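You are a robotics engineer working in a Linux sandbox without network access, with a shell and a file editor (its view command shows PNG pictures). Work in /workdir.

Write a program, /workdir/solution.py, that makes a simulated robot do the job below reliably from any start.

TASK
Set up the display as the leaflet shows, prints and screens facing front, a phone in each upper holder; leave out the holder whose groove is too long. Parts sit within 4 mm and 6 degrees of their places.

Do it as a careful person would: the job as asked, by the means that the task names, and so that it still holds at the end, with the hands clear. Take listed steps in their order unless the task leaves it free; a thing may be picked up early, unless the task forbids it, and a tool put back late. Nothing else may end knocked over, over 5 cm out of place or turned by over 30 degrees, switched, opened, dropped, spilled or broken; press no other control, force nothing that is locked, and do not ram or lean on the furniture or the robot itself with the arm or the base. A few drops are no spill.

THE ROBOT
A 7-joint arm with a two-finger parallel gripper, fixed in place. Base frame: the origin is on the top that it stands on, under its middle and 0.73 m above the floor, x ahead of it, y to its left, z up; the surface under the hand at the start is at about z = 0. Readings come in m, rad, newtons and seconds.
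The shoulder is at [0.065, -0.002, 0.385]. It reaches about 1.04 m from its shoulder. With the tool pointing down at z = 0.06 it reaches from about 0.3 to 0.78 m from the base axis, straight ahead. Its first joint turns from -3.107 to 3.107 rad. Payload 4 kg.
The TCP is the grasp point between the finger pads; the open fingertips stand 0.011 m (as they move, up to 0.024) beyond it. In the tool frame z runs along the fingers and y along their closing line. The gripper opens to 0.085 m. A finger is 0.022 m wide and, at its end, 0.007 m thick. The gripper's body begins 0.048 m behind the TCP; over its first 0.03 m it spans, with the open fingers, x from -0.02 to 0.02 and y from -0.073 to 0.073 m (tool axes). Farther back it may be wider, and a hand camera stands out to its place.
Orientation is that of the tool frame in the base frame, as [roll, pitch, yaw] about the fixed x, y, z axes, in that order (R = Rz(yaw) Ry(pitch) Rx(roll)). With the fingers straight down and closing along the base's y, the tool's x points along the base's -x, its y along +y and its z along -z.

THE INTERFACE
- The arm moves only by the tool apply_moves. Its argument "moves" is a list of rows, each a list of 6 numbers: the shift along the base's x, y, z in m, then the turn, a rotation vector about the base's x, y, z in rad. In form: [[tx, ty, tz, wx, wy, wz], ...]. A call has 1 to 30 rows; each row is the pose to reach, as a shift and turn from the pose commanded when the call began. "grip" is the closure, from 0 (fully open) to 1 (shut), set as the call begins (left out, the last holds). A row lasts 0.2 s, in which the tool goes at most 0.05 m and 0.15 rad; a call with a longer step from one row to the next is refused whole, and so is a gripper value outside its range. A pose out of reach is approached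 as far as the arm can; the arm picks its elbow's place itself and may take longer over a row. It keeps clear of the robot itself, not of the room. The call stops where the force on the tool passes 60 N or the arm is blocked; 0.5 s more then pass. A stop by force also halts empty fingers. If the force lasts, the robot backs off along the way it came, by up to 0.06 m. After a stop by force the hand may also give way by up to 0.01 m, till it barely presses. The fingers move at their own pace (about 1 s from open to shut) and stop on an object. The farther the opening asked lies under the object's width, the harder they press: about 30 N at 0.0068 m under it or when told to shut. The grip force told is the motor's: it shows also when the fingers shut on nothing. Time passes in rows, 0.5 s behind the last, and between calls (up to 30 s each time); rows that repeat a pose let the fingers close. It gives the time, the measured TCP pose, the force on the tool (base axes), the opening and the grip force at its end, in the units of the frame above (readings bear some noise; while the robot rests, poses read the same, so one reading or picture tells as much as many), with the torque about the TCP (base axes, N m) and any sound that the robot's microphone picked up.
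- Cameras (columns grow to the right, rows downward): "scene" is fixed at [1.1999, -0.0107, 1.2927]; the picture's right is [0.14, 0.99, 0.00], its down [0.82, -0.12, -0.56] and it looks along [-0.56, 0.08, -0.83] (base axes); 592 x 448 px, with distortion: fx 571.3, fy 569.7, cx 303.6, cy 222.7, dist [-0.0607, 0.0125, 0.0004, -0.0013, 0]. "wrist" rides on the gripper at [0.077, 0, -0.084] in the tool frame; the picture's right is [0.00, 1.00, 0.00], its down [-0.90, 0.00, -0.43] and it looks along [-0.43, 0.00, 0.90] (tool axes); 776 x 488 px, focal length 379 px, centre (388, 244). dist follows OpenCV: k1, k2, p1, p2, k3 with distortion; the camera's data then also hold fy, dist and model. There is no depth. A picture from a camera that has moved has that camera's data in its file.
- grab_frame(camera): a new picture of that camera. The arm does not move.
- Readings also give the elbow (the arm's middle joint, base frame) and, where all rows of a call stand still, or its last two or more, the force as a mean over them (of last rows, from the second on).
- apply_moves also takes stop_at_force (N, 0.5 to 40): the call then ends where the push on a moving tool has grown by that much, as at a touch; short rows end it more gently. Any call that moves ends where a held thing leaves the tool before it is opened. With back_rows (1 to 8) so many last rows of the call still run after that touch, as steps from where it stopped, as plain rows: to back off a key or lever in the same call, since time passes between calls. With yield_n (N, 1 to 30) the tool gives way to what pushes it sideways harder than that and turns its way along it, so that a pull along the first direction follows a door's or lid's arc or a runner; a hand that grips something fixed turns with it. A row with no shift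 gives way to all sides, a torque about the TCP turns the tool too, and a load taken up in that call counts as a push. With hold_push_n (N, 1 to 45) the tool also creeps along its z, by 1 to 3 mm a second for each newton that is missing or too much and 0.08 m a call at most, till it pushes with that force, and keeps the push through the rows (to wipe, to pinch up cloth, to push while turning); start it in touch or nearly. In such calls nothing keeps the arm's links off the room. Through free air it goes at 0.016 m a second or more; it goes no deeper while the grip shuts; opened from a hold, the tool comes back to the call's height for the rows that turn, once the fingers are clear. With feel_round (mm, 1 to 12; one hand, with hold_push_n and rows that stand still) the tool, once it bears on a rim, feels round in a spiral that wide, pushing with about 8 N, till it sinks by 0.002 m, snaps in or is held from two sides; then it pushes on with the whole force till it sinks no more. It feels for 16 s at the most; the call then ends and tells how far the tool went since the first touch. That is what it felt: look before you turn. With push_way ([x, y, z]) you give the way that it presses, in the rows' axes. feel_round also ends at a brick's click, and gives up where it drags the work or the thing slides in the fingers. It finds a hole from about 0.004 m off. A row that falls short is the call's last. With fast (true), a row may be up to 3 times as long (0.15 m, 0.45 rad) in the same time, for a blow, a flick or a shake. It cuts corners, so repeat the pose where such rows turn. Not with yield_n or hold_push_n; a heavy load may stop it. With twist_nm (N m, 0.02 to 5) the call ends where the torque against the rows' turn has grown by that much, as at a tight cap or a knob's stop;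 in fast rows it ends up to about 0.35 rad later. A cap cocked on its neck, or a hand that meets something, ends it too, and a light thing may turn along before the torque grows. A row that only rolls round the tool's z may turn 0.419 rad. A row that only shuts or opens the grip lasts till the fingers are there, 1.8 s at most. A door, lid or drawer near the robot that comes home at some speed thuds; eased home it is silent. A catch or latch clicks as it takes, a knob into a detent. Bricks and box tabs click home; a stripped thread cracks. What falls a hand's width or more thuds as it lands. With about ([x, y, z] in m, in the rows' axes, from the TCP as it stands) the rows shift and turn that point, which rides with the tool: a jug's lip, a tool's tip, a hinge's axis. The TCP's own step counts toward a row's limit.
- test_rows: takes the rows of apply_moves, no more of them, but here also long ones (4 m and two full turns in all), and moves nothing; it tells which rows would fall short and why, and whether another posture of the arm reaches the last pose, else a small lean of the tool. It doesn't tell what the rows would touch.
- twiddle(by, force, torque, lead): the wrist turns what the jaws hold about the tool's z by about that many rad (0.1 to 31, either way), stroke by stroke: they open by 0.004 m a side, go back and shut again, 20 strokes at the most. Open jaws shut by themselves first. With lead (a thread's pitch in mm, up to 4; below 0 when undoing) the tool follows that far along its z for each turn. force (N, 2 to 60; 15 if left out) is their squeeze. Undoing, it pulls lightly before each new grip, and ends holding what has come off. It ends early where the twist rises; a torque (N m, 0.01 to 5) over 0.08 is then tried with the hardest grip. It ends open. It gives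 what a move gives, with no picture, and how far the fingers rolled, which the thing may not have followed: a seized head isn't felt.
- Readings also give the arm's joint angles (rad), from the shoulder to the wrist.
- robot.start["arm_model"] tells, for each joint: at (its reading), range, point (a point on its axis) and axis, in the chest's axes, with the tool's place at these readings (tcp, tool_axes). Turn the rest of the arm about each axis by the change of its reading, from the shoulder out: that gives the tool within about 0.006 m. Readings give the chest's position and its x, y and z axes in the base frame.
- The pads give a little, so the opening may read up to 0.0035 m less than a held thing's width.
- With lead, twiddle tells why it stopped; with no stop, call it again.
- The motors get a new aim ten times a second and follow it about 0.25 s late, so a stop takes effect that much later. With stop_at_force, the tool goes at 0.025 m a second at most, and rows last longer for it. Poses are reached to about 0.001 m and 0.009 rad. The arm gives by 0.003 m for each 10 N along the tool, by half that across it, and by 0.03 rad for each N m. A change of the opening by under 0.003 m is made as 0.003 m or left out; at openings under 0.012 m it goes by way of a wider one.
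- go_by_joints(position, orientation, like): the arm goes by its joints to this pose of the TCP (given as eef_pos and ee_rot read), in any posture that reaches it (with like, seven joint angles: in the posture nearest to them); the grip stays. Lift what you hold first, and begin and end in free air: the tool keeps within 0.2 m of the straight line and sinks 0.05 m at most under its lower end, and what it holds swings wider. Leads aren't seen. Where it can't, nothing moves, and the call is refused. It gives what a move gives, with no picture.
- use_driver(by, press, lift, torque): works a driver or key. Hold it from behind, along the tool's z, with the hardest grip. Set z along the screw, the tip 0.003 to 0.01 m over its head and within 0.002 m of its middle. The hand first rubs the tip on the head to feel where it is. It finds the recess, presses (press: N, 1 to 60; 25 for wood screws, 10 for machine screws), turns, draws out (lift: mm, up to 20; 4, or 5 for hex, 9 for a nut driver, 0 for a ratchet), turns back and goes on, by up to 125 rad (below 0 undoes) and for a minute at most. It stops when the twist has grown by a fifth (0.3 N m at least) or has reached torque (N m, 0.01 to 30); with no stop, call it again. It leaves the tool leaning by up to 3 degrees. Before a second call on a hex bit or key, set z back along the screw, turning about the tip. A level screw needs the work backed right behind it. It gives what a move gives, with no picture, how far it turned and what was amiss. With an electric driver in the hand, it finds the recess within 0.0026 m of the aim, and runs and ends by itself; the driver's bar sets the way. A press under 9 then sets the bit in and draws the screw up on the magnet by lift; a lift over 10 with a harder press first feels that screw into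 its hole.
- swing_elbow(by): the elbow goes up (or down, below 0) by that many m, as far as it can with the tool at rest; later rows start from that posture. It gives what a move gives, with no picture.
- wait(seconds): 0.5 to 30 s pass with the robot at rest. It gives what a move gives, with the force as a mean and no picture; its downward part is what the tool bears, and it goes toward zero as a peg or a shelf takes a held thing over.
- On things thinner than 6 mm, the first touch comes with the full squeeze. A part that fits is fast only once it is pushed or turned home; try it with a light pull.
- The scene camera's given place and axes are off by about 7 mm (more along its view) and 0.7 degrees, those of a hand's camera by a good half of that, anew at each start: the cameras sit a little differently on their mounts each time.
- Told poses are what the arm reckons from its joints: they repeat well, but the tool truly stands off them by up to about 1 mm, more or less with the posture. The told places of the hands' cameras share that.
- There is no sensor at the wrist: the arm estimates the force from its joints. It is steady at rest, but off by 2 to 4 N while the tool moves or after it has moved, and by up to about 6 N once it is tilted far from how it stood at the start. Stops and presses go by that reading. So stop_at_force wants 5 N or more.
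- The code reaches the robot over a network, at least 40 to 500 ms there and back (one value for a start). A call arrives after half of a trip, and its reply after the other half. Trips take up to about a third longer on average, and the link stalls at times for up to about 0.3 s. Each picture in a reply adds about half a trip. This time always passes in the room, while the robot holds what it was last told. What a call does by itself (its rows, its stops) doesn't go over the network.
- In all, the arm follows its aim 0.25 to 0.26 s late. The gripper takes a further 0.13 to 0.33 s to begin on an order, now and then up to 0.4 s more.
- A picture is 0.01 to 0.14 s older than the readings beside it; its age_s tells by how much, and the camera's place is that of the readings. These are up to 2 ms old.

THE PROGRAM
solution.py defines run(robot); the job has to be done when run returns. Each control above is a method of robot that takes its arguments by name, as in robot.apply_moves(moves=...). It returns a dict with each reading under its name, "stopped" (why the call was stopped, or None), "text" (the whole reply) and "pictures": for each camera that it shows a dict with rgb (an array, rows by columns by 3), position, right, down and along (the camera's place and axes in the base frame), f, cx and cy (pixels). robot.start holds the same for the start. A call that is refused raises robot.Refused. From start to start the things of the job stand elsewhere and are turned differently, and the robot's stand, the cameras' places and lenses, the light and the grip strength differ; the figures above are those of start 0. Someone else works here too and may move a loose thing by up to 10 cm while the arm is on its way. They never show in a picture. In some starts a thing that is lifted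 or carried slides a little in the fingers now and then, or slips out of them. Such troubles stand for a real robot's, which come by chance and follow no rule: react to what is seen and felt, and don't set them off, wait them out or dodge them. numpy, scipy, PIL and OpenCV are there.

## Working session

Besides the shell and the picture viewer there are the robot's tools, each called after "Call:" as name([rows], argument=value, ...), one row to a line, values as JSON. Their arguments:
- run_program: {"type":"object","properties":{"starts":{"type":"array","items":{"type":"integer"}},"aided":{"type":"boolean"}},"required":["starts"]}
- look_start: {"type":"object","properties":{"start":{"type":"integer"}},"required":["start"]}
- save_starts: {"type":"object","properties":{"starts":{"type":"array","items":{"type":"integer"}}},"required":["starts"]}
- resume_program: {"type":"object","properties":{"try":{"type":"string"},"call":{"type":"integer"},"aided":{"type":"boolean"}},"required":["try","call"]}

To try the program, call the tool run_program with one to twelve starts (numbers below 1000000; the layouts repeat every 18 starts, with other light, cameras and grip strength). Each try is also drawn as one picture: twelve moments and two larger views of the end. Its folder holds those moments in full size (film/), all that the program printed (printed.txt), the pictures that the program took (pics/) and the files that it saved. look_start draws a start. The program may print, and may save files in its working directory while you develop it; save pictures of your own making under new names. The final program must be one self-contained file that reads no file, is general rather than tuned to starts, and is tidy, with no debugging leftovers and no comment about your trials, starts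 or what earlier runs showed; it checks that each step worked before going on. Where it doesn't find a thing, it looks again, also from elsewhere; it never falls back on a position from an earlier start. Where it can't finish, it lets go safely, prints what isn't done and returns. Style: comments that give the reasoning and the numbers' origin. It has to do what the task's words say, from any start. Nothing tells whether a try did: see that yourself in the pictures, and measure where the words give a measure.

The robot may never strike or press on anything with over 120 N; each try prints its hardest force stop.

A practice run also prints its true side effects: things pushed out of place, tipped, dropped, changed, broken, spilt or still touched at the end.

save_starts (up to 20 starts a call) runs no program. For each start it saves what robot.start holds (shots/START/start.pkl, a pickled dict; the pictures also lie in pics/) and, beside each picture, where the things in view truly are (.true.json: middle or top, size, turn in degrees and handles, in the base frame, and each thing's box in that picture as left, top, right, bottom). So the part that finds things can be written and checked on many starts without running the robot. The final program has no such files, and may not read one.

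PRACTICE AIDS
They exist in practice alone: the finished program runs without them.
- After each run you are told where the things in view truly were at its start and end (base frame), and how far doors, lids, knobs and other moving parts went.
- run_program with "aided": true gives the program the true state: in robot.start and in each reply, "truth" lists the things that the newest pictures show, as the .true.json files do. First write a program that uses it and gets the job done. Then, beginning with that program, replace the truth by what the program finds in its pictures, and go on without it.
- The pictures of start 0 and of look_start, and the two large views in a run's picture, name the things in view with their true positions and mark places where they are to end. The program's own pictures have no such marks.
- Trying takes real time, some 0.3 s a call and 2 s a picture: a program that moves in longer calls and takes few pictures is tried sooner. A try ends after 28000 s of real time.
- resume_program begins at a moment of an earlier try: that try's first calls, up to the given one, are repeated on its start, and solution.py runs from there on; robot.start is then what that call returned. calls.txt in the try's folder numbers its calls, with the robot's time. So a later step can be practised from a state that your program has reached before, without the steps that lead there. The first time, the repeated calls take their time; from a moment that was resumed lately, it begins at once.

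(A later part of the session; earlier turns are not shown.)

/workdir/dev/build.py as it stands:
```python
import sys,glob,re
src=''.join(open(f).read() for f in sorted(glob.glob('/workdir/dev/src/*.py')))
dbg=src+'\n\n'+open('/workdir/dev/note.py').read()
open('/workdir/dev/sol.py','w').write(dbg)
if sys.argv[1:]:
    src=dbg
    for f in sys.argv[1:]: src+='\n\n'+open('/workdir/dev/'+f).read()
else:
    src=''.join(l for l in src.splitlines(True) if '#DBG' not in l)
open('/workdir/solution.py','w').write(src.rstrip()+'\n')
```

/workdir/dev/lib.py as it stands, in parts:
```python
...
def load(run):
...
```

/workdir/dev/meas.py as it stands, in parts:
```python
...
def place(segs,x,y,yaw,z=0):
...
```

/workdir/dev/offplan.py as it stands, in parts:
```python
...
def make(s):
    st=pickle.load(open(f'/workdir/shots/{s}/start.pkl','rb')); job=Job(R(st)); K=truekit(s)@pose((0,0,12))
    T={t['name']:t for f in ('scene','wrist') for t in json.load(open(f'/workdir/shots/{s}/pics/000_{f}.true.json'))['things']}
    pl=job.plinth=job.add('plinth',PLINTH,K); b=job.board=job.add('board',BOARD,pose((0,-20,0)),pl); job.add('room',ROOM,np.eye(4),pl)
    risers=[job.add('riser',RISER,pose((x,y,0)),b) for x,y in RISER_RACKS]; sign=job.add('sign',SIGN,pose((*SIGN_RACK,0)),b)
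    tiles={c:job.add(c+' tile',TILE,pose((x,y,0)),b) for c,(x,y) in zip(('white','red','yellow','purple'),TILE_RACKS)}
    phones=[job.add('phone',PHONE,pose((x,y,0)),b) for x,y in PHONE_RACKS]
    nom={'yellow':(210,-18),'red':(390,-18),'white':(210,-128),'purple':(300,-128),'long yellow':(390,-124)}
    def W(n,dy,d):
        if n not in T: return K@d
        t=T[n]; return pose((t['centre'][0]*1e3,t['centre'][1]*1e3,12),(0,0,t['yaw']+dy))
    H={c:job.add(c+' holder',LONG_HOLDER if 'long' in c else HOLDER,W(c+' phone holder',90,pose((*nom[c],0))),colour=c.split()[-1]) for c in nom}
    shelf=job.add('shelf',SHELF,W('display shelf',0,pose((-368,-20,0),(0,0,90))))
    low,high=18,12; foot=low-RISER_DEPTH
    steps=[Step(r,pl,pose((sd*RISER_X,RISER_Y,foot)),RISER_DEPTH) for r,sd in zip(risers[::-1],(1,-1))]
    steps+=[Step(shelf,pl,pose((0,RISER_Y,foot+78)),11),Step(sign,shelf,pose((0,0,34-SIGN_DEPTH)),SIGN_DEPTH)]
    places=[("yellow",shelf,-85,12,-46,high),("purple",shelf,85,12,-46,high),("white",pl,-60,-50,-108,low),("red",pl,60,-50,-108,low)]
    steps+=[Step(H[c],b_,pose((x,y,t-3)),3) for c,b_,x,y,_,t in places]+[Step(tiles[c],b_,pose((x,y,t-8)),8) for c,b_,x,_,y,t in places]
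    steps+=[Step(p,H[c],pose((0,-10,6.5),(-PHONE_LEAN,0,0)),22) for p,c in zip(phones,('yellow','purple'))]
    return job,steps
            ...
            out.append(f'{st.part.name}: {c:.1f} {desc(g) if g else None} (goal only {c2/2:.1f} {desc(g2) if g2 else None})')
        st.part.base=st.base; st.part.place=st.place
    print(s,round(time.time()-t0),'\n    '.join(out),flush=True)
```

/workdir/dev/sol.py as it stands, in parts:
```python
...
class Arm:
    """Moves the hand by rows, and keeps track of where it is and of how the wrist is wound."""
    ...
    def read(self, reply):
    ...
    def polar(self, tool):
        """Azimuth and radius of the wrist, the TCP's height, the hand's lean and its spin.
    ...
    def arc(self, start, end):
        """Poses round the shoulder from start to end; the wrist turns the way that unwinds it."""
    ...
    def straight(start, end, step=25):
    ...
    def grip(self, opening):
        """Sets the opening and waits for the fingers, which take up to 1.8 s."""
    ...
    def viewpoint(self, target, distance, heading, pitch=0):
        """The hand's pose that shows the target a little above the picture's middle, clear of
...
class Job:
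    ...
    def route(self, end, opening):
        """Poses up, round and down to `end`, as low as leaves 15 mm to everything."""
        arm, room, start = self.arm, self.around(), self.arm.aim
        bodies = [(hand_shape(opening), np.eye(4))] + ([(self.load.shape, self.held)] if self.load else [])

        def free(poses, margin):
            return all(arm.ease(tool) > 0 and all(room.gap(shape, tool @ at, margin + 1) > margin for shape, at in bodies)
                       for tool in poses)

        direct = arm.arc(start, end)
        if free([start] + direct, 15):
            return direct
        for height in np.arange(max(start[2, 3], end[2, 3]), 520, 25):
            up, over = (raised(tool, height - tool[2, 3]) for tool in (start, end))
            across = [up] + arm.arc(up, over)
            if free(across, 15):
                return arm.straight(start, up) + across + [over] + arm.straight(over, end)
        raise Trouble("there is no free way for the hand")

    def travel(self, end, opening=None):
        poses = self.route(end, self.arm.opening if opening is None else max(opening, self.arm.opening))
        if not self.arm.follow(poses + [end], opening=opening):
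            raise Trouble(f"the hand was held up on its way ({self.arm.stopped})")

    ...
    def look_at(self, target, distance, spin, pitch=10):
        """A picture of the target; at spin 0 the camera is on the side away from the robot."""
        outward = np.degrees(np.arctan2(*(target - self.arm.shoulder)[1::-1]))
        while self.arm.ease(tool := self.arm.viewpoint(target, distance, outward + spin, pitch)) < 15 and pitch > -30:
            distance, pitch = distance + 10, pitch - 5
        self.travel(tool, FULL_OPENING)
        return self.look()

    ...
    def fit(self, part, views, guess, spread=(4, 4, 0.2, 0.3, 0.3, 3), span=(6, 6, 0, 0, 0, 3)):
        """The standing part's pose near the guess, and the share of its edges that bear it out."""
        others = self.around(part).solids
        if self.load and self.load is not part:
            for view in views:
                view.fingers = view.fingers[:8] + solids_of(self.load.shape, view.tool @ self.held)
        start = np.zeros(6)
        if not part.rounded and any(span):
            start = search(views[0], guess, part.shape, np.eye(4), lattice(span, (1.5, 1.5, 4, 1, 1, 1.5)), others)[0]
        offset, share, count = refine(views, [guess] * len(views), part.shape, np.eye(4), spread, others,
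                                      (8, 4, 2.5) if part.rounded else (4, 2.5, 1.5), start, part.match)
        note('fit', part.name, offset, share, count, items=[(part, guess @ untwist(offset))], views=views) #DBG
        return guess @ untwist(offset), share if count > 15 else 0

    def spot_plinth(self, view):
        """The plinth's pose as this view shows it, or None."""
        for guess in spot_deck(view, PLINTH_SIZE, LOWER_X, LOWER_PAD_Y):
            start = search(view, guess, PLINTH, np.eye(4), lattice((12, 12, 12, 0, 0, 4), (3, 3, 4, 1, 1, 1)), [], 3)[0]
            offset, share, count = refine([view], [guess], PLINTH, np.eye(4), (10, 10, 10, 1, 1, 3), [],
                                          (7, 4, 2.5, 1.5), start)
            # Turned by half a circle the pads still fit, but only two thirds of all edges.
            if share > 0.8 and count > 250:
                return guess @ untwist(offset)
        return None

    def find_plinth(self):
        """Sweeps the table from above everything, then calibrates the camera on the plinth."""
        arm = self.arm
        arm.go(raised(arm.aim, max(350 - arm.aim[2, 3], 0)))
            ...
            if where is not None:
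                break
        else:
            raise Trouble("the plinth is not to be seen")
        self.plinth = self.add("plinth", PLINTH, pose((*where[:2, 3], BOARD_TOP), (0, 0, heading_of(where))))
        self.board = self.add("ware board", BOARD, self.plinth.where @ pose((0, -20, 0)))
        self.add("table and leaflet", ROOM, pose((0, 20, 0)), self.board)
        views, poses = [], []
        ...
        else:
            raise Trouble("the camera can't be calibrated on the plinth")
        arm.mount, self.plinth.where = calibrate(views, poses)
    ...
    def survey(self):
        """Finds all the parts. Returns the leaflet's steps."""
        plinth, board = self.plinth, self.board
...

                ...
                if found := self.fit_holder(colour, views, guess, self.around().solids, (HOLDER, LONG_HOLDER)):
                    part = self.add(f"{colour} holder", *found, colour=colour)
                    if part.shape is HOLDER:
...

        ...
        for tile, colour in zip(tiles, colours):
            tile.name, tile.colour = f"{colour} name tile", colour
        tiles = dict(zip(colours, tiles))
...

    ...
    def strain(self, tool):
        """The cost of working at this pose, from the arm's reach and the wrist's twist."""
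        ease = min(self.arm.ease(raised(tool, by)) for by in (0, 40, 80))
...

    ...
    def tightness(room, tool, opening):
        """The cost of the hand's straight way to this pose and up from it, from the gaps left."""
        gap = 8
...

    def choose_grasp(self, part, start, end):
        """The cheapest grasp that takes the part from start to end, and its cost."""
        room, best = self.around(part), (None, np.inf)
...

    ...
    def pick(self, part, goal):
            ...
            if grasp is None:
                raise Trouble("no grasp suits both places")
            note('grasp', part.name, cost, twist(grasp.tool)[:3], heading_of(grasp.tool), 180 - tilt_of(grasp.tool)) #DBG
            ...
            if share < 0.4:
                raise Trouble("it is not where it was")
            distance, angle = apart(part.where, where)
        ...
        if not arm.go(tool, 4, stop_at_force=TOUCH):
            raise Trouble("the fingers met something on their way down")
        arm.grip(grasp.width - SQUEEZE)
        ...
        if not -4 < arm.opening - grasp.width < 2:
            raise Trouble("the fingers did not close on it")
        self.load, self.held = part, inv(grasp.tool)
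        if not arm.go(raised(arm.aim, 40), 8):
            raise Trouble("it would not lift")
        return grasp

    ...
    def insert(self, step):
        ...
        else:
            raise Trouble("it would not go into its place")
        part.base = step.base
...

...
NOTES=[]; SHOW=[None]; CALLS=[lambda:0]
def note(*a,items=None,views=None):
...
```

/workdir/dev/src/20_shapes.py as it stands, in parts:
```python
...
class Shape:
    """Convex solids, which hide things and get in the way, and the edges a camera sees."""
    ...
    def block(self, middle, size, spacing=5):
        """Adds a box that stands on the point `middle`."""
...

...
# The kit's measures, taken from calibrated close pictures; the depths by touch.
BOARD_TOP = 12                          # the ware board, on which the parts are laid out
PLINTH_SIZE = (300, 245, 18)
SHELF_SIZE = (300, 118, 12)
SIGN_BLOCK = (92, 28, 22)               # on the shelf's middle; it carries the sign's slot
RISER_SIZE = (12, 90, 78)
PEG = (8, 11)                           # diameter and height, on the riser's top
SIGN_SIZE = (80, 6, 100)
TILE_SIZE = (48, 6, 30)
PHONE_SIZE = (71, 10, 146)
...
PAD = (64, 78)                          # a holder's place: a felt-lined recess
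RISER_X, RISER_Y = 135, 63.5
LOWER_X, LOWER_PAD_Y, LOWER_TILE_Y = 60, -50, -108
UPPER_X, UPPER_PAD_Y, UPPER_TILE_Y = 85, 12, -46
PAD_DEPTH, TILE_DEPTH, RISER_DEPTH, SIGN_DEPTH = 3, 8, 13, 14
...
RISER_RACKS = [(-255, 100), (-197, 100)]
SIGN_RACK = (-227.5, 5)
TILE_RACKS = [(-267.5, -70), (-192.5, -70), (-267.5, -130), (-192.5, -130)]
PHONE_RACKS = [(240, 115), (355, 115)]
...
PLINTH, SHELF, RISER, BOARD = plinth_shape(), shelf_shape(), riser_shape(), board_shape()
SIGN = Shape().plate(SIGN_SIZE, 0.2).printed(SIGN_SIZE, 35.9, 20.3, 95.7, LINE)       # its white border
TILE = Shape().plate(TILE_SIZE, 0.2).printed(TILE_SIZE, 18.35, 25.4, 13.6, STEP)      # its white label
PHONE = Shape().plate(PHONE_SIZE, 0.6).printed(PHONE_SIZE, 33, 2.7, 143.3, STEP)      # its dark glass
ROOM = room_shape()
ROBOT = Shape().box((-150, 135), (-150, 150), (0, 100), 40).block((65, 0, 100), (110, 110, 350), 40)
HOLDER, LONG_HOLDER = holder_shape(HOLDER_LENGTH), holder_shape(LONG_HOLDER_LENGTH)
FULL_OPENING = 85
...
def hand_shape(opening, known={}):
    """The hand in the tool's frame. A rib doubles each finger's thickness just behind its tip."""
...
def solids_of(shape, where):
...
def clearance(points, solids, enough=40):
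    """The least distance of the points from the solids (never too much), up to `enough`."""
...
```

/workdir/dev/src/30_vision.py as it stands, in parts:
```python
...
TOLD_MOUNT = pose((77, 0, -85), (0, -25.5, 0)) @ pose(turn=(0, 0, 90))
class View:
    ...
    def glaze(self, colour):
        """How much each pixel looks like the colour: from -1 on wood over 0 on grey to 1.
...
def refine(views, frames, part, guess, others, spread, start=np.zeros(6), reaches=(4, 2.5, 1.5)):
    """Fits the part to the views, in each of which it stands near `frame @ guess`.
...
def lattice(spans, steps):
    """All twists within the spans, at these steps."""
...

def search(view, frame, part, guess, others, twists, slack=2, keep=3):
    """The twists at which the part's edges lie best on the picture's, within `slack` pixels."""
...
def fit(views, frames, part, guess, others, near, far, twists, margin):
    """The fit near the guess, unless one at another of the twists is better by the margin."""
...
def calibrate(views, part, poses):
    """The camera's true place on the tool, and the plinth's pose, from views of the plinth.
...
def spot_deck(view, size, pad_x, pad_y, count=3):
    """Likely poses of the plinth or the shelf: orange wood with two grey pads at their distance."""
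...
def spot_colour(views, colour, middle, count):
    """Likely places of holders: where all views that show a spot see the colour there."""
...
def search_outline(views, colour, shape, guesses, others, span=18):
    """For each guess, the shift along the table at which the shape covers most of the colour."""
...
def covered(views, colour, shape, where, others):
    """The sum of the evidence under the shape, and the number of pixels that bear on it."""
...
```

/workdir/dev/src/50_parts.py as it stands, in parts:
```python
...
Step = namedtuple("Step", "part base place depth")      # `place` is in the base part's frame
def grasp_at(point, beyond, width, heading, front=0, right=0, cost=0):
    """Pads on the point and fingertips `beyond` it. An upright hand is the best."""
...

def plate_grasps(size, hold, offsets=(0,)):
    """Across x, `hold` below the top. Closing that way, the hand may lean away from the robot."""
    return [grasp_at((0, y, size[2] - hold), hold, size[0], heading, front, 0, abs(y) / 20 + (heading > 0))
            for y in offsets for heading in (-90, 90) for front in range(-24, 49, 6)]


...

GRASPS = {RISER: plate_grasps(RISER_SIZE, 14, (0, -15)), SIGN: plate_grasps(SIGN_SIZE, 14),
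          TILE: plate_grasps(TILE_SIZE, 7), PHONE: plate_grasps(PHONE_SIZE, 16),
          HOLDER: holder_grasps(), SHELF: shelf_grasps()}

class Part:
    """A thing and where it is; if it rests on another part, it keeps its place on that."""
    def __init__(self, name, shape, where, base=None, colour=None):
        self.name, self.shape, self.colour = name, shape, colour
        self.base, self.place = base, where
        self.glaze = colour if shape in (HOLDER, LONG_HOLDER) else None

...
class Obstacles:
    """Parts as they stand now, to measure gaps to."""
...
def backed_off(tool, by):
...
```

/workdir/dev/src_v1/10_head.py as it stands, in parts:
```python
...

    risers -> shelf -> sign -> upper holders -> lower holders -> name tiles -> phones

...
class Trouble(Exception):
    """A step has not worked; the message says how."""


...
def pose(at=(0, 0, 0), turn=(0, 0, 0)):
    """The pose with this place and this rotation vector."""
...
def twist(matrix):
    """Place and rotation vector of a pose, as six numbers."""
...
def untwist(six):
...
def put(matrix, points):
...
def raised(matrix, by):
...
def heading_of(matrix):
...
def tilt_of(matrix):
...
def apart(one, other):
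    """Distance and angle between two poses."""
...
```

```bash
cd /workdir/dev; cat > src/60_job.py <<'E'
# -------------------------------------------------------------------------------- the job

APPROACH = 50           # the open hand's straight way to and from a part, along the fingers
SQUEEZE = 8             # an opening this far under a part's width gives the full 30 N
TOUCH = 8               # N; the force reading alone wanders by 4 N in a move
HOVER = 10              # a part is measured this far above its slot
PHONE_LEAN = 20         # the angle at which a phone comes to rest in a holder
COLOURS = ("yellow", "purple", "white", "red")


class Job:
    def __init__(self, robot):
        self.arm = Arm(robot)
        self.parts = [Part("robot", ROBOT, np.eye(4))]
        self.plinth = self.board = None
        self.load = self.held = self.grasp = None       # the part in the fingers, its pose in the tool

    def add(self, *arguments, **options):
        self.parts.append(Part(*arguments, **options))
        return self.parts[-1]

    def around(self, *parts):
        return Obstacles([other for other in self.parts if other not in (*parts, self.load)])

    # ---- moving

    def route(self, end, opening):
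        """Poses up, round and down to `end`, as low as leaves room to everything."""
        arm, room, start = self.arm, self.around(), self.arm.aim
        bodies = [(hand_shape(opening), np.eye(4), 15)]
        if self.load:
            bodies.append((self.load.shape, self.held, 25))          # it may slide down

        def free(poses):
            return all(arm.ease(tool) > 0 and all(room.gap(shape, tool @ at, margin + 1) > margin
                                                  for shape, at, margin in bodies) for tool in poses)

        direct = arm.arc(start, end)
        if free([start] + direct):
            return direct
        for height in np.arange(max(start[2, 3], end[2, 3]), 560, 25):
            up, over = (raised(tool, height - tool[2, 3]) for tool in (start, end))
            across = [up] + arm.arc(up, over)
            if free(across):
                return arm.straight(start, up) + across + [over] + arm.straight(over, end)
        raise Trouble("there is no free way for the hand")

    def follow(self, poses, **options):
        """Moves, and makes sure that the load is still in the fingers. Tells if it got there."""
        arrived = self.arm.follow(poses, **options)
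        if self.load and not arrived:
            self.arm.follow([self.arm.aim] * 3, touching=True)      # empty fingers close further
        if self.load and self.arm.opening < self.grasp.width - 5:
            self.load.base, self.load.place = None, self.arm.at @ self.held
            self.load.lost, self.load = True, None
            raise Trouble("it slipped out of the fingers")
        return arrived

    def go(self, end, step=25, **options):
        return self.follow(self.arm.straight(self.arm.aim, end, step), **options)

    def travel(self, end, opening=None):
        poses = self.route(end, max(opening or 0, self.arm.opening))
        if not self.follow(poses + [end], opening=opening):
            raise Trouble(f"the hand was held up on its way ({self.arm.stopped})")

    def look(self):
        view = self.arm.look()
        if self.board:
            view.wood = solids_of(BOARD, self.board.where)[:1]
        if self.load:
            view.load = solids_of(self.load.shape, view.tool @ self.held)
        return view

    def look_at(self, target, distance, spin, pitch=10):
        """A picture of the target; at spin 0 the camera is on the side away from the robot."""
        outward = np.degrees(np.arctan2(*(target - self.arm.shoulder)[1::-1]))
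        while self.arm.ease(tool := self.arm.viewpoint(target, distance, outward + spin, pitch)) < 15 and pitch > -30:
            distance, pitch = distance + 10, pitch - 5
        self.travel(tool, FULL_OPENING)
        return self.look()

    # ---- finding

    def locate(self, part, views, guess, near, far=None, span=(6, 6, 0, 0, 0, 3)):
        """The standing part's pose near the guess, and the share of its edges that bear it out."""
        twists = lattice(span, (1.5, 1.5, 1.5, 1, 1, 1.5))
        offset, share, count = fit(views, [guess] * len(views), part, np.eye(4), self.around(part).solids,
                                   near, far or near, twists, 0.1 if far else 0.03)
        note('fit', part.name, offset, share, count, items=[(part, guess @ untwist(offset))], views=views) #DBG
        return guess @ untwist(offset), share if count > 15 else 0

    def spot_plinth(self, view):
        """The plinth's pose as this view shows it, or None."""
        part, twists = Part("plinth", PLINTH, np.eye(4)), lattice((12, 12, 12, 0, 0, 4), (3, 3, 4, 1, 1, 1))
        for guess in spot_deck(view, PLINTH_SIZE, LOWER_X, LOWER_PAD_Y):
            for start in search(view, guess, part, np.eye(4), [], twists, 3, 1):
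                offset, share, count = refine([view], [guess], part, np.eye(4), [], (10, 10, 10, 1, 1, 3), start,
                                              (7, 4, 2.5, 1.5))
                note('plinth', offset, share, count) #DBG
                # Turned by half a circle the pads still fit, but only two thirds of all edges.
                if share > 0.8 and count > 200:
                    return guess @ untwist(offset)
        return None

    def find_plinth(self):
        """Sweeps the table from above everything, then calibrates the camera on the plinth."""
        arm = self.arm
        arm.go(raised(arm.aim, max(350 - arm.aim[2, 3], 0)))
        for radius, azimuth in product((380, 560), (25, -15, 60, -55, 100)):
            where = self.spot_plinth(self.look_at(put(pose(turn=(0, 0, azimuth)), (radius, 0, 30)), 480, 0, 15))
            if where is not None:
                break
        else:
            raise Trouble("the plinth is not to be seen")
        self.plinth = self.add("plinth", PLINTH, pose((*where[:2, 3], BOARD_TOP), (0, 0, heading_of(where))))
        self.board = self.add("ware board", BOARD, self.plinth.where @ pose((0, -PLINTH_Y, 0)))
        self.add("table and leaflet", ROOM, pose((0, PLINTH_Y, 0)), self.board)
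        views, poses = [], []
        for x, spin in ((0, -110), (-150, 0), (150, 0), (0, 110), (60, 55), (-60, -55), (0, 0)):
            view = self.look_at(put(self.plinth.where, (x, -25, PLINTH_SIZE[2])), 300, spin)
            if (where := self.spot_plinth(view)) is not None:
                views.append(view), poses.append(where)
            if len(views) == 4:
                break
        else:
            raise Trouble("the camera can't be calibrated on the plinth")
        arm.mount, self.plinth.where = calibrate(views, self.plinth, poses)
        self.board.where = self.plinth.where @ pose((0, -PLINTH_Y, 0))
        # The bare ware board before the plinth is the colour chart: against grey it has
        # 12 % more red than green and 17 % less blue.
        strip = solids_of(Shape().block((0, -160, -1), (280, 50, 1), 100), self.plinth.where)
        wood = np.median(np.concatenate([view.rgb[view.cover(strip) & ~view.cover(view.fingers, 5)]
                                         for view in views]), axis=0)
        arm.balance = wood[1] / wood * (1.12, 1, 0.83)
        note('mount', twist(inv(TOLD_MOUNT) @ arm.mount), twist(self.plinth.where), arm.balance) #DBG

    def fit_holder(self, colour, views, guess, others):
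        """The holder, short or long and any way round, that covers the colour best near the guess."""
        results = []
        for shape in (HOLDER, LONG_HOLDER):
            part = Part(f"{colour} holder", shape, guess, colour=colour)
            turned = [guess @ pose(turn=(0, 0, angle)) for angle in range(0, 360, 15)]
            best, second = search_outline(views, colour, shape, turned, others)[:2]
            for where in (best, second, best @ pose(turn=(0, 0, 180))):
                offset, share, _ = refine(views, [where] * len(views), part, np.eye(4), others, (10, 10, 0.3, 0.1, 0.1, 10))
                total, pixels = covered(views, colour, shape, where @ untwist(offset), others)
                results.append((total, total / max(pixels, 1), share, shape, where @ untwist(offset)))
        total, fill, share, shape, where = max(results, key=lambda result: result[0])
        note('holder', colour, shape is HOLDER, fill, share, twist(inv(self.plinth.where) @ where), [int(r[0]) for r in results]) #DBG
        return (total, shape, where) if fill > 0.35 and share > 0.4 else None

    def find_holders(self, middle, turn=0):
        """Looks round the point from three sides, and notes each holder that lies loose there."""
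        views = [self.look_at(middle, 360, spin + turn) for spin in (80, 0, -80)]
        for colour in COLOURS:
            known = {part.shape: part for part in self.parts if part.glaze == colour}
            loose = [part for part in known.values() if part.base is None]
            if known and not loose:
                continue
            others = self.around(*[part for part in self.parts if part.glaze and part.base is None]).solids
            found = [self.fit_holder(colour, views, guess, others) for guess in spot_colour(views, colour, middle, 3)]
            taken = []
            for _, shape, where in sorted(filter(None, found), key=lambda entry: -entry[0]):
                if any(shape is other or apart(where, place)[0] < 45 for other, place in taken):
                    continue
                taken.append((shape, where))
                if shape not in known:
                    self.add(f"{colour} holder", shape, where, colour=colour)
                elif known[shape].base is None:
                    known[shape].where, known[shape].lost = where, False

    def find_shelf(self, shelf, middle, spin=0):
        view = self.look_at(middle, 400, spin)
        fits = [self.locate(shelf, [view], guess, (10, 10, 10, 10, 10, 5), span=(9, 9, 0, 0, 0, 4.5))
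                for guess in spot_deck(view, SHELF_SIZE, UPPER_X, UPPER_PAD_Y)]
        where, share = max(fits, key=lambda entry: entry[1])
        if share > 0.7:                 # wrong poses get less than 0.5
            shelf.where, shelf.lost = where, False
        return view

    def refind(self, part):
        """Looks for a part that isn't where it was, first there and then farther around."""
        last = np.array([*part.where[:2, 3], BOARD_TOP + 20])
        for shift, turn in (((0, 0), 0), ((0, 0), 40), ((120, 0), 0), ((-120, 0), 0), ((0, -120), 0), ((0, 120), 0)):
            middle = last + self.board.where[:3, :2] @ shift
            if part.glaze:
                self.find_holders(middle, turn)
            elif part.shape is SHELF:
                self.find_shelf(part, middle, turn)
            else:
                [self.look_at(middle, 330, spin) for spin in (70, 0, -70)]
                raise GiveUp("plate lost")
            if not part.lost:
                return
        raise GiveUp("it is not to be found")

    def survey(self):
        """Finds all the parts. Returns the leaflet's steps."""
        plinth, board = self.plinth, self.board
        risers = [self.add("riser", RISER, pose((x, y, 0)), board) for x, y in RISER_RACKS]
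        sign = self.add("sign", SIGN, pose((*SIGN_RACK, 0)), board)
        tiles = [self.add("name tile", TILE, pose((x, y, 0)), board) for x, y in TILE_RACKS]
        phones = [self.add("phone", PHONE, pose((x, y, 0)), board) for x, y in PHONE_RACKS]

        for x, y in ((300, -50), (300, -110), (380, 20), (-330, -50), (0, -100)):
            self.find_holders(put(board.where, (x, y, 20)))
            holders = {part.colour: part for part in self.parts if part.shape is HOLDER}
            if len(holders) == len(COLOURS):
                break
        else:
            raise Trouble("not all the holders are to be found")

        shelf = Part("shelf", SHELF, board.where @ pose((-330, -20, 0)))
        shelf.lost = True
        view = self.find_shelf(shelf, put(shelf.where, (0, 0, 20)))
        if shelf.lost:
            self.refind(shelf)
        self.parts.append(shelf)

        covers = [view.cover(solids_of(TILE, tile.where)) for tile in tiles]
        colours = max(permutations(COLOURS), key=lambda order: sum(view.glaze(colour)[cover].mean()
                                                                   for colour, cover in zip(order, covers)))
        for tile, colour in zip(tiles, colours):
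            tile.name, tile.colour = f"{colour} name tile", colour
        tiles = dict(zip(colours, tiles))
        note('tiles', colours) #DBG

        low, high = PLINTH_SIZE[2], SHELF_SIZE[2]
        foot = low - RISER_DEPTH
        steps = [Step(riser, plinth, pose((side * RISER_X, RISER_Y, foot)), RISER_DEPTH)
                 for riser, side in zip(risers[::-1], (1, -1))]
        steps += [Step(shelf, plinth, pose((0, RISER_Y, foot + RISER_SIZE[2])), PEG[1]),
                  Step(sign, shelf, pose((0, 0, high + SIGN_BLOCK[2] - SIGN_DEPTH)), SIGN_DEPTH)]
        places = [("yellow", shelf, -UPPER_X, UPPER_PAD_Y, UPPER_TILE_Y, high),
                  ("purple", shelf, UPPER_X, UPPER_PAD_Y, UPPER_TILE_Y, high),
                  ("white", plinth, -LOWER_X, LOWER_PAD_Y, LOWER_TILE_Y, low),
                  ("red", plinth, LOWER_X, LOWER_PAD_Y, LOWER_TILE_Y, low)]
        steps += [Step(holders[colour], base, pose((x, y, top - PAD_DEPTH)), PAD_DEPTH)
                  for colour, base, x, y, _, top in places]
        steps += [Step(tiles[colour], base, pose((x, y, top - TILE_DEPTH)), TILE_DEPTH)
                  for colour, base, x, _, y, top in places]
        steps += [Step(phone, holders[colour], pose((0, -10, 6.5), (-PHONE_LEAN, 0, 0)), 22)
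                  for phone, colour in zip(phones, ("yellow", "purple"))]
        return steps

    # ---- planning

    def strain(self, tool):
        """The cost of working at this pose, from the arm's reach and the wrist's twist."""
        ease = min(self.arm.ease(raised(tool, by)) for by in (0, 40, 80))
        spin = abs(self.arm.polar(tool)[5])
        return max(25 - ease, 0) / 8 + max(spin - 110, 0) / 20 if ease > 3 and spin < 172 else np.inf

    @staticmethod
    def tightness(room, tool, opening):
        """The cost of the hand's straight way to this pose and up from it, from the gaps left."""
        gap = 8
        for each in (tool, backed_off(tool, 20), backed_off(tool, APPROACH), raised(tool, 20), raised(tool, 50)):
            if (gap := room.gap(hand_shape(opening), each, gap)) < 1.5:
                return np.inf
        return (8 - gap) / 2

    def choose_grasp(self, part, start, end, limit=np.inf):
        """The cheapest grasp that takes the part from start to end, and its cost."""
        room, best = self.around(part), (None, limit)
        rough = [(grasp.cost + self.strain(start @ grasp.tool) + self.strain(end @ grasp.tool), grasp)
                 for grasp in GRASPS[part.shape]]
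        for cost, grasp in sorted(rough, key=lambda entry: entry[0]):
            for where, spare in ((end, 5), (start, 9)):
                if cost < best[1]:
                    cost += self.tightness(room, where @ grasp.tool, min(grasp.width + spare, FULL_OPENING))
            if cost < best[1]:
                best = grasp, cost
        return best

    def free_spots(self, part, turns):
        """Poses on the ware board with the most room round them, for a part that stands by itself."""
        room, spots = self.around(part, self.board), []
        racks = Obstacles([self.board]).solids[1:]
        inner = 175 - np.abs(part.shape.skin[:, :2]).max()
        for x, y, turn in product(range(-390, 391, 30), np.arange(-inner, inner + 1, 27), turns):
            where = self.board.where @ pose((x, y, 0), (0, 0, turn))
            above = raised(where, 30)   # off the table, which is among the obstacles
            gap = min(room.gap(part.shape, above, 35), clearance(put(where, part.shape.skin), racks + room.solids[1:], 35))
            if gap > 8:
                spots.append((gap - norm(where[:2, 3] - part.where[:2, 3]) / 50, where))
        return [where for _, where in sorted(spots, key=lambda spot: -spot[0])]

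    # ---- handling

    def take(self, part, goal):
        """Grips the part in a way that also suits the goal."""
        arm = self.arm
        for _ in range(4):
            grasp, cost = self.choose_grasp(part, part.where, goal)
            if grasp is None:
                raise Trouble("no grasp suits both places")
            note('grasp', part.name, cost, twist(grasp.tool)[:3], heading_of(grasp.tool), 180 - tilt_of(grasp.tool)) #DBG
            self.travel(backed_off(part.where @ grasp.tool, APPROACH), min(grasp.width + 9, FULL_OPENING))
            # In its rack or slot, a plate may lean by its play.
            lean = 5 if part.shape in (SIGN, PHONE) else 0
            where, share = self.locate(part, [self.look()], part.where, (3, 3, 0.2, 0.3, 0.3, 2),
                                       (4, 4, 0.2, 0.3 + lean, 0.3, 3), (6, 6, 0, lean, 0, 3))
            if share < 0.55:
                part.lost = True
                raise Trouble("it is not where it was")
            distance, angle = apart(part.where, where)
            part.where = where
            if distance < 4 and angle < 4:
                break
        tool = part.where @ grasp.tool
        arm.go(backed_off(tool, APPROACH - 10))
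        if not arm.go(tool, 4, stop_at_force=TOUCH):
            self.withdraw()
            part.lost = True
            raise Trouble("the fingers met something on their way down")
        arm.grip(grasp.width - SQUEEZE)
        note('gripped', arm.opening, arm.force, twist(inv(tool) @ arm.at)) #DBG
        if not -4 < arm.opening - grasp.width < 2:
            arm.grip(min(grasp.width + 9, FULL_OPENING))
            self.withdraw()
            part.lost = True
            raise Trouble("the fingers did not close on it")
        self.load, self.held, self.grasp = part, inv(grasp.tool), grasp

    def lift(self):
        if not self.go(raised(self.arm.aim, 45), 8):
            raise Trouble("it would not lift")

    def withdraw(self):
        self.arm.go(backed_off(self.arm.aim, APPROACH), 8)

    def release(self, base):
        part, self.load = self.load, None
        part.base = base
        part.where = self.arm.at @ self.held
        self.arm.grip(min(self.grasp.width + 5, FULL_OPENING))
        self.withdraw()

    def measure_load(self, views):
        """Fits the held part to the pictures. If it has slid between the pads, then downward."""
        part = self.load
        down = -views[-1].tool[2, :3]
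        upright = pose(turn=(0, np.degrees(np.arctan2(down[0], down[2])), 0))
        for view in views:
            view.load = []
        # Seen edge-on, a riser doesn't show a swing; gripped at its middle, it has none.
        swing = 0 if part.shape is RISER else 8
        twists = lattice((swing / 4, 0, 9, 0, swing, 0), (1,) * 6) + (0, 0, 8, 0, 0, 0)
        offset, share, count = fit(views, [view.tool @ upright for view in views], part, inv(upright) @ self.held,
                                   self.around().solids, (0.5, 0.5, 0.4, 0.25, 0.25, 0.3),
                                   (0.5 + swing / 6, 0.5, 10, 0.25, 0.3 + swing / 4, 0.3), twists, 0.25 if part.glaze else 0.15)
        self.held = upright @ untwist(offset) @ inv(upright) @ self.held
        for view in views:
            view.load = solids_of(part.shape, view.tool @ self.held)
        note('held', part.name, offset, share, count, items=[(part, views[-1].tool @ self.held)], views=views[-1:]) #DBG

    def sight(self, step):
        """Measures the load and its slot in the same two pictures, so the camera's errors cancel."""
        deck = step.base.base if step.base.glaze else step.base
        # A riser hides its own slot from the camera, so that is seen from beside it first.
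        aside = -30 * np.sign(step.place[0, 3]) if step.part.shape is RISER else 0
        hover = raised(step.base.where @ step.place, step.depth + HOVER)
        beside = raised(hover @ pose((aside, 0, 0)), 16) @ inv(self.held)
        if apart(self.arm.aim, beside)[0] > 60:
            self.travel(beside)
        else:
            self.go(raised(self.arm.aim, beside[2, 3] - self.arm.aim[2, 3]), 8)
            self.go(beside, 8)
        views = [self.look()]
        self.measure_load(views)
        self.go(hover @ inv(self.held), 8)
        views.append(self.look())
        self.measure_load(views[1:])
        deck.where, _ = self.locate(deck, views, deck.where, (2, 2, 0.5, 0.1, 0.1, 0.5), span=(3, 3, 0, 0, 0, 0))

    def peck(self, step, tries):
        """Lowers the load on its slot again and again, each time where it is likeliest to go in."""
        arm, goal, axes = self.arm, step.base.where @ step.place, step.base.where[:3, :3]
        shifts = lattice((3, 3, 0), (0.2, 0.2, 1))
        side, square = int(np.sqrt(len(shifts))), norm(shifts, axis=1) ** 2
        chance = np.exp(-square / 0.6) + 0.1 * np.exp(-square / 3)
        for _ in range(tries):
            shift = shifts[cv2.GaussianBlur(chance.reshape(side, side), (0, 0), 2.2).argmax()]
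            aim = pose(axes @ shift) @ goal @ inv(self.held)
            self.follow([raised(aim, step.depth + 3)] * 2, touching=True)
            self.go(raised(aim, -5), 1.5, touching=True, stop_at_force=TOUCH)
            miss = axes.T @ ((arm.at @ self.held)[:3, 3] - goal[:3, 3])
            note('down', shift, miss, twist(inv(goal) @ arm.at @ self.held)[3:], arm.force, bool(arm.stopped)) #DBG
            if miss[2] < max(step.depth / 4, 3.5):
                return True
            chance *= 1 - 0.95 * np.exp(-(((shifts - miss)[:, :2] / 0.55) ** 4).sum(1))
        return False

    def set_down(self, where):
        """Stands the load on the ware board."""
        self.travel(raised(where, 30) @ inv(self.held))
        self.go(raised(where, -8) @ inv(self.held), 2, touching=True, stop_at_force=TOUCH)
        part = self.load
        self.release(None)
        part.where = where

    def restage(self, part, goal, cost):
        """Moves the part to a spot from which a clearly better grasp takes it to the goal."""
        best = None, cost - 3
        for where in self.free_spots(part, range(0, 360, 90))[:40:3]:
            _, onward = self.choose_grasp(part, where, goal, best[1])
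            grasp, there = self.choose_grasp(part, part.where, where, 20)
            if grasp and max(onward, there) < best[1]:
                best = where, max(onward, there)
        note('restage', part.name, cost, best[1], None if best[0] is None else twist(inv(self.board.where) @ best[0])) #DBG
        if best[0] is not None:
            self.take(part, best[0])
            self.lift()
            self.set_down(best[0])

    def error_of(self, step, views):
        """Measures a part that has been put in. Returns how far its middle and its axes are off."""
        part = step.part
        lean = 6 if part.shape in (SIGN, PHONE) else 0
        where, share = self.locate(part, views, part.where, (1.5, 1.5, 0.5, 0.4, 0.3, 1), (3, 3, 3, 1 + lean, 1, 2),
                                   (3, 3, 3, lean, 0, 0))
        if share < 0.5:
            part.lost = True
            raise Trouble("it is not to be seen in its place")
        part.where = where
        middle = pose((0, 0, part.shape.skin[:, 2].max() / 2))
        note('rests', part.name, twist(inv(step.place @ middle) @ part.place @ middle)) #DBG
        return apart(step.place @ middle, part.place @ middle)

    def put_in(self, step):
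        part, goal = step.part, step.base.where @ step.place
        if part.lost:
            self.refind(part)
        if part.glaze and (cost := self.choose_grasp(part, part.where, goal)[1]) > 10:
            self.restage(part, goal, cost)
        self.take(part, goal)
        self.lift()
        for tries in (4, 6, 10):
            self.sight(step)
            if self.peck(step, tries):
                return self.release(step.base)
        raise GiveUp("it would not go into its place")

    def settle(self, step):
        """Sets a part right that is in its slot but leans, without taking it out."""
        goal = step.base.where @ step.place
        self.take(step.part, goal)
        self.go(raised(goal, 0.5) @ inv(self.held), 1.5, touching=True, stop_at_force=2 * TOUCH)
        self.release(step.base)

    def do(self, step):
        """Carries out a step until a picture shows that it has worked."""
        action = self.put_in
        for _ in range(5):
            try:
                action(step)
                distance, angle = self.error_of(step, [self.look()])
                if distance < 2.8 and angle < 3.5:
                    return
                action = self.settle if distance < 6 and angle < 8 else self.put_in
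            except Trouble as trouble:
                print(f"{step.part.name}: {trouble}")
                note('TROUBLE', step.part.name, trouble) #DBG
                if self.load:
                    raise GiveUp(str(trouble))
                action = self.put_in
        raise GiveUp("it does not stay in its place")


def run(robot):
    job = Job(robot)
    job.find_plinth()
    for step in job.survey():
        try:
            job.do(step)
        except GiveUp as trouble:
            print('GIVE UP', step.part.name, trouble)
            job.look()
            job.arm.go(raised(job.arm.aim, 60))
            job.look()
            return
    print("done")
E
python3 - <<'E'
def sub(f,a,b):
    s=open('src/'+f).read(); assert a in s,(f,a); open('src/'+f,'w').write(s.replace(a,b,1))
sub('10_head.py','''    """A step has not worked; the message says how."""
''','''    """A step has not worked, but may be tried again; the message says how it failed."""


class GiveUp(Exception):
    """A step can't be done."""
''')
sub('20_shapes.py','RISER_X, RISER_Y = 135, 63.5','PLINTH_Y = 20                           # the plinth stands this far behind the board\'s middle\nRISER_X, RISER_Y = 135, 63.5')
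sub('50_parts.py','''        self.base, self.place = base, where
''','''        self.base, self.place, self.lost = base, where, False
''')
sub('50_parts.py','''def plate_grasps(size, hold, offsets=(0,)):
    """Across x, `hold` below the top. Closing that way, the hand may lean away from the robot."""
    return [grasp_at((0, y, size[2] - hold), hold, size[0], heading, front, 0, abs(y) / 20 + (heading > 0))
            for y in offsets for heading in (-90, 90) for front in range(-24, 49, 6)]
''','''def plate_grasps(size, hold, beyond):
    """Across x, `hold` below the top. Closing that way, the hand may lean away from the robot."""
    return [grasp_at((0, 0, size[2] - hold), beyond, size[0], heading, front, 0, heading > 0)
            for heading in (-90, 90) for front in range(-24, 49, 6)]
''')
sub('50_parts.py','''GRASPS = {RISER: plate_grasps(RISER_SIZE, 14, (0, -15)), SIGN: plate_grasps(SIGN_SIZE, 14),
          TILE: plate_grasps(TILE_SIZE, 7), PHONE: plate_grasps(PHONE_SIZE, 16),
''','''GRASPS = {RISER: plate_grasps(RISER_SIZE, 14, 14), SIGN: plate_grasps(SIGN_SIZE, 14, 14),
          TILE: plate_grasps(TILE_SIZE, 7, 7), PHONE: plate_grasps(PHONE_SIZE, 16, 16),
''')
E
python3 build.py hook.py; python3 replay.py 015_start1 '(plinth|mount|holder|shelf|tiles|fit riser|held)' 3 1 40 | cut -c1-150
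```

```text
4 plinth [3.79 -2.67 -9.12 -0.13 -0.12 -0.90] 0.99 541
7 plinth [4.06 -1.25 -9.02 -0.05 0.26 -0.98] 0.99 390
10 plinth [9.90 0.45 -9.05 -0.33 -0.10 -0.98] 1.00 481
12 plinth [8.40 0.40 -9.32 0.43 -0.11 -1.04] 0.42 397
12 plinth [-10.9 0.02 -9.49 -0.14 -0.20 3.00] 0.99 456
15 plinth [0.67 -0.34 -8.85 0.32 0.17 -1.04] 1.00 385
15 mount [-2.38 2.24 -8.55 -0.17 0.22 -0.08] [259.6 224.7 12.0 -0.01 0.00 135.1] [0.97 1.00 1.12]
21 holder yellow True 0.89 0.95 [208.9 -17.8 -0.26 0.00 0.01 0.76] [13457, 12209, 12209, 11429, 11371, 11045]
21 holder yellow False 0.60 0.87 [389.8 -124.9 -0.17 -0.01 -0.01 -0.26] [9618, 9507, 8934, 12188, 11167, 11110]
21 holder yellow False 0.60 0.86 [389.9 -124.9 -0.17 -0.01 -0.01 -0.25] [9248, 9323, 9323, 12187, 11149, 11149]
21 holder purple True 0.78 0.98 [299.8 -128.2 0.12 -0.00 -0.01 0.08] [12245, 11414, 11418, 9609, 8823, 8836]
21 holder white True 0.90 0.98 [209.5 -128.3 0.35 -0.01 -0.01 -0.01] [14621, 13002, 13001, 12045, 10776, 10776]
21 holder white False 0.39 0.40 [44.8 -52.1 0.01 0.01 -0.00 -81.8] [2392, 2547, 2031, 2568, 1590, 2154]
21 holder red True 0.91 0.94 [389.8 -18.1 -0.22 -0.01 -0.05 -0.52] [15396, 14302, 14315, 12723, 12740, 12497]
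24 fit shelf [-2.76 -2.68 -0.34 0.01 -0.08 -2.82] 1.00 554
24 fit shelf [0.10 0.34 -1.17 1.31 0.64 1.10] 0.43 550
24 fit shelf [0.47 9.25 -0.97 0.94 1.82 4.62] 0.25 549
24 tiles ('white', 'red', 'yellow', 'purple')
26 fit riser [0.23 0.53 0.01 -0.00 -0.10 0.03] 0.99 123
riser: it would not lift
GIVE UP riser it would not lift
cpu 8
```

```bash
cd /workdir/dev; sed -i 's/if fill > 0.35 and share > 0.4 else None/if fill > 0.4 and share > 0.6 else None/' src/60_job.py; python3 build.py hook.py
python3 - <<'E'
s=open('offplan.py').read()
s=s.replace("b=job.board=job.add('board',BOARD,pose((0,-20,0)),pl)","b=job.board=job.add('board',BOARD,K@pose((0,-20,0)))")
s=s.replace("        st.part.base=st.base;","""        if st.part.glaze and c>10:
            job.take=job.lift=lambda *a:None; job.set_down=lambda w:None; job.restage(st.part,goal,c); out.append(sol.NOTES[-1])
        st.part.base=st.base;""")
open('offplan.py','w').write(s)
E
time python3 offplan.py 4 9 15 17 5 3| cut -c1-220
```

```text
4 8 yellow holder: 5.4 w74 y0 h179 f4 r-10 (goal only 1.9 w74 y0 h179 f4 r-10)
    purple holder: 11.9 w74 y0 h-178 f3 r30 (goal only 6.8 w74 y0 h-177 f3 r40)
    0 restage purple holder 11.94 8.94 None
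    phone: 5.9 w71 y11 h-90 f42 r0 (goal only 2.9 w71 y11 h-90 f42 r0)
9 8 yellow holder: 5.4 w74 y0 h179 f4 r-10 (goal only 1.9 w74 y0 h179 f4 r-10)
    purple holder: inf None (goal only 8.7 w74 y0 h-177 f3 r40)
    0 restage purple holder inf 13.00 [300.0 -57.4 0.00 0.00 0.00 180.0]
    phone: 5.6 w71 y9 h-90 f36 r0 (goal only 2.9 w71 y11 h-90 f42 r0)
15 10 shelf: 4.1 w28 y0 h180 f0 r-35 (goal only 2.0 w28 y0 h180 f0 r-35)
    yellow holder: 11.6 w74 y0 h-1 f4 r-10 (goal only 2.7 w74 y0 h179 f4 r-20)
    0 restage yellow holder 11.64 4.71 [270.0 -3.40 0.00 0.00 0.00 180.0]
    purple holder: 6.5 w74 y0 h1 f4 r20 (goal only 4.0 w74 y0 h1 f4 r20)
    phone: 4.4 w71 y9 h-90 f36 r0 (goal only 2.2 w71 y9 h-90 f36 r0)
    phone: 5.0 w71 y9 h-90 f36 r0 (goal only 2.8 w71 y9 h-90 f36 r0)
17 8 yellow holder: 5.4 w74 y0 h179 f4 r-10 (goal only 1.9 w74 y0 h179 f4 r-10)
    purple holder: 14.9 w74 y0 h-177 f3 r40 (goal only 9.1 w74 y0 h-177 f3 r40)
    0 restage purple holder 14.90 11.90 None
    phone: 5.9 w71 y11 h-90 f42 r0 (goal only 2.9 w71 y11 h-90 f42 r0)
5 2 shelf: 4.1 w28 y0 h180 f0 r-35 (goal only 2.0 w28 y0 h180 f0 r-35)
    yellow holder: 8.2 w74 y0 h179 f4 r-20 (goal only 2.7 w74 y0 h179 f4 r-20)
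    purple holder: 6.7 w74 y0 h1 f4 r20 (goal only 4.2 w74 y0 h1 f4 r20)
    red holder: 3.4 w60 y10 h-90 f-0 r0 (goal only 1.1 w60 y10 h-90 f-0 r0)
    phone: 4.4 w71 y9 h-90 f36 r0 (goal only 2.2 w71 y9 h-90 f36 r0)
    phone: 5.2 w71 y9 h-90 f36 r0 (goal only 2.9 w71 y11 h-90 f42 r0)
3 2 yellow holder: 5.8 w74 y0 h179 f4 r-10 (goal only 1.9 w74 y0 h179 f4 r-10)
    purple holder: 3.4 w74 y0 h1 f4 r10 (goal only 1.9 w74 y0 h1 f4 r10)
real	0m36.607s
user	0m35.356s
sys	0m0.648s
```

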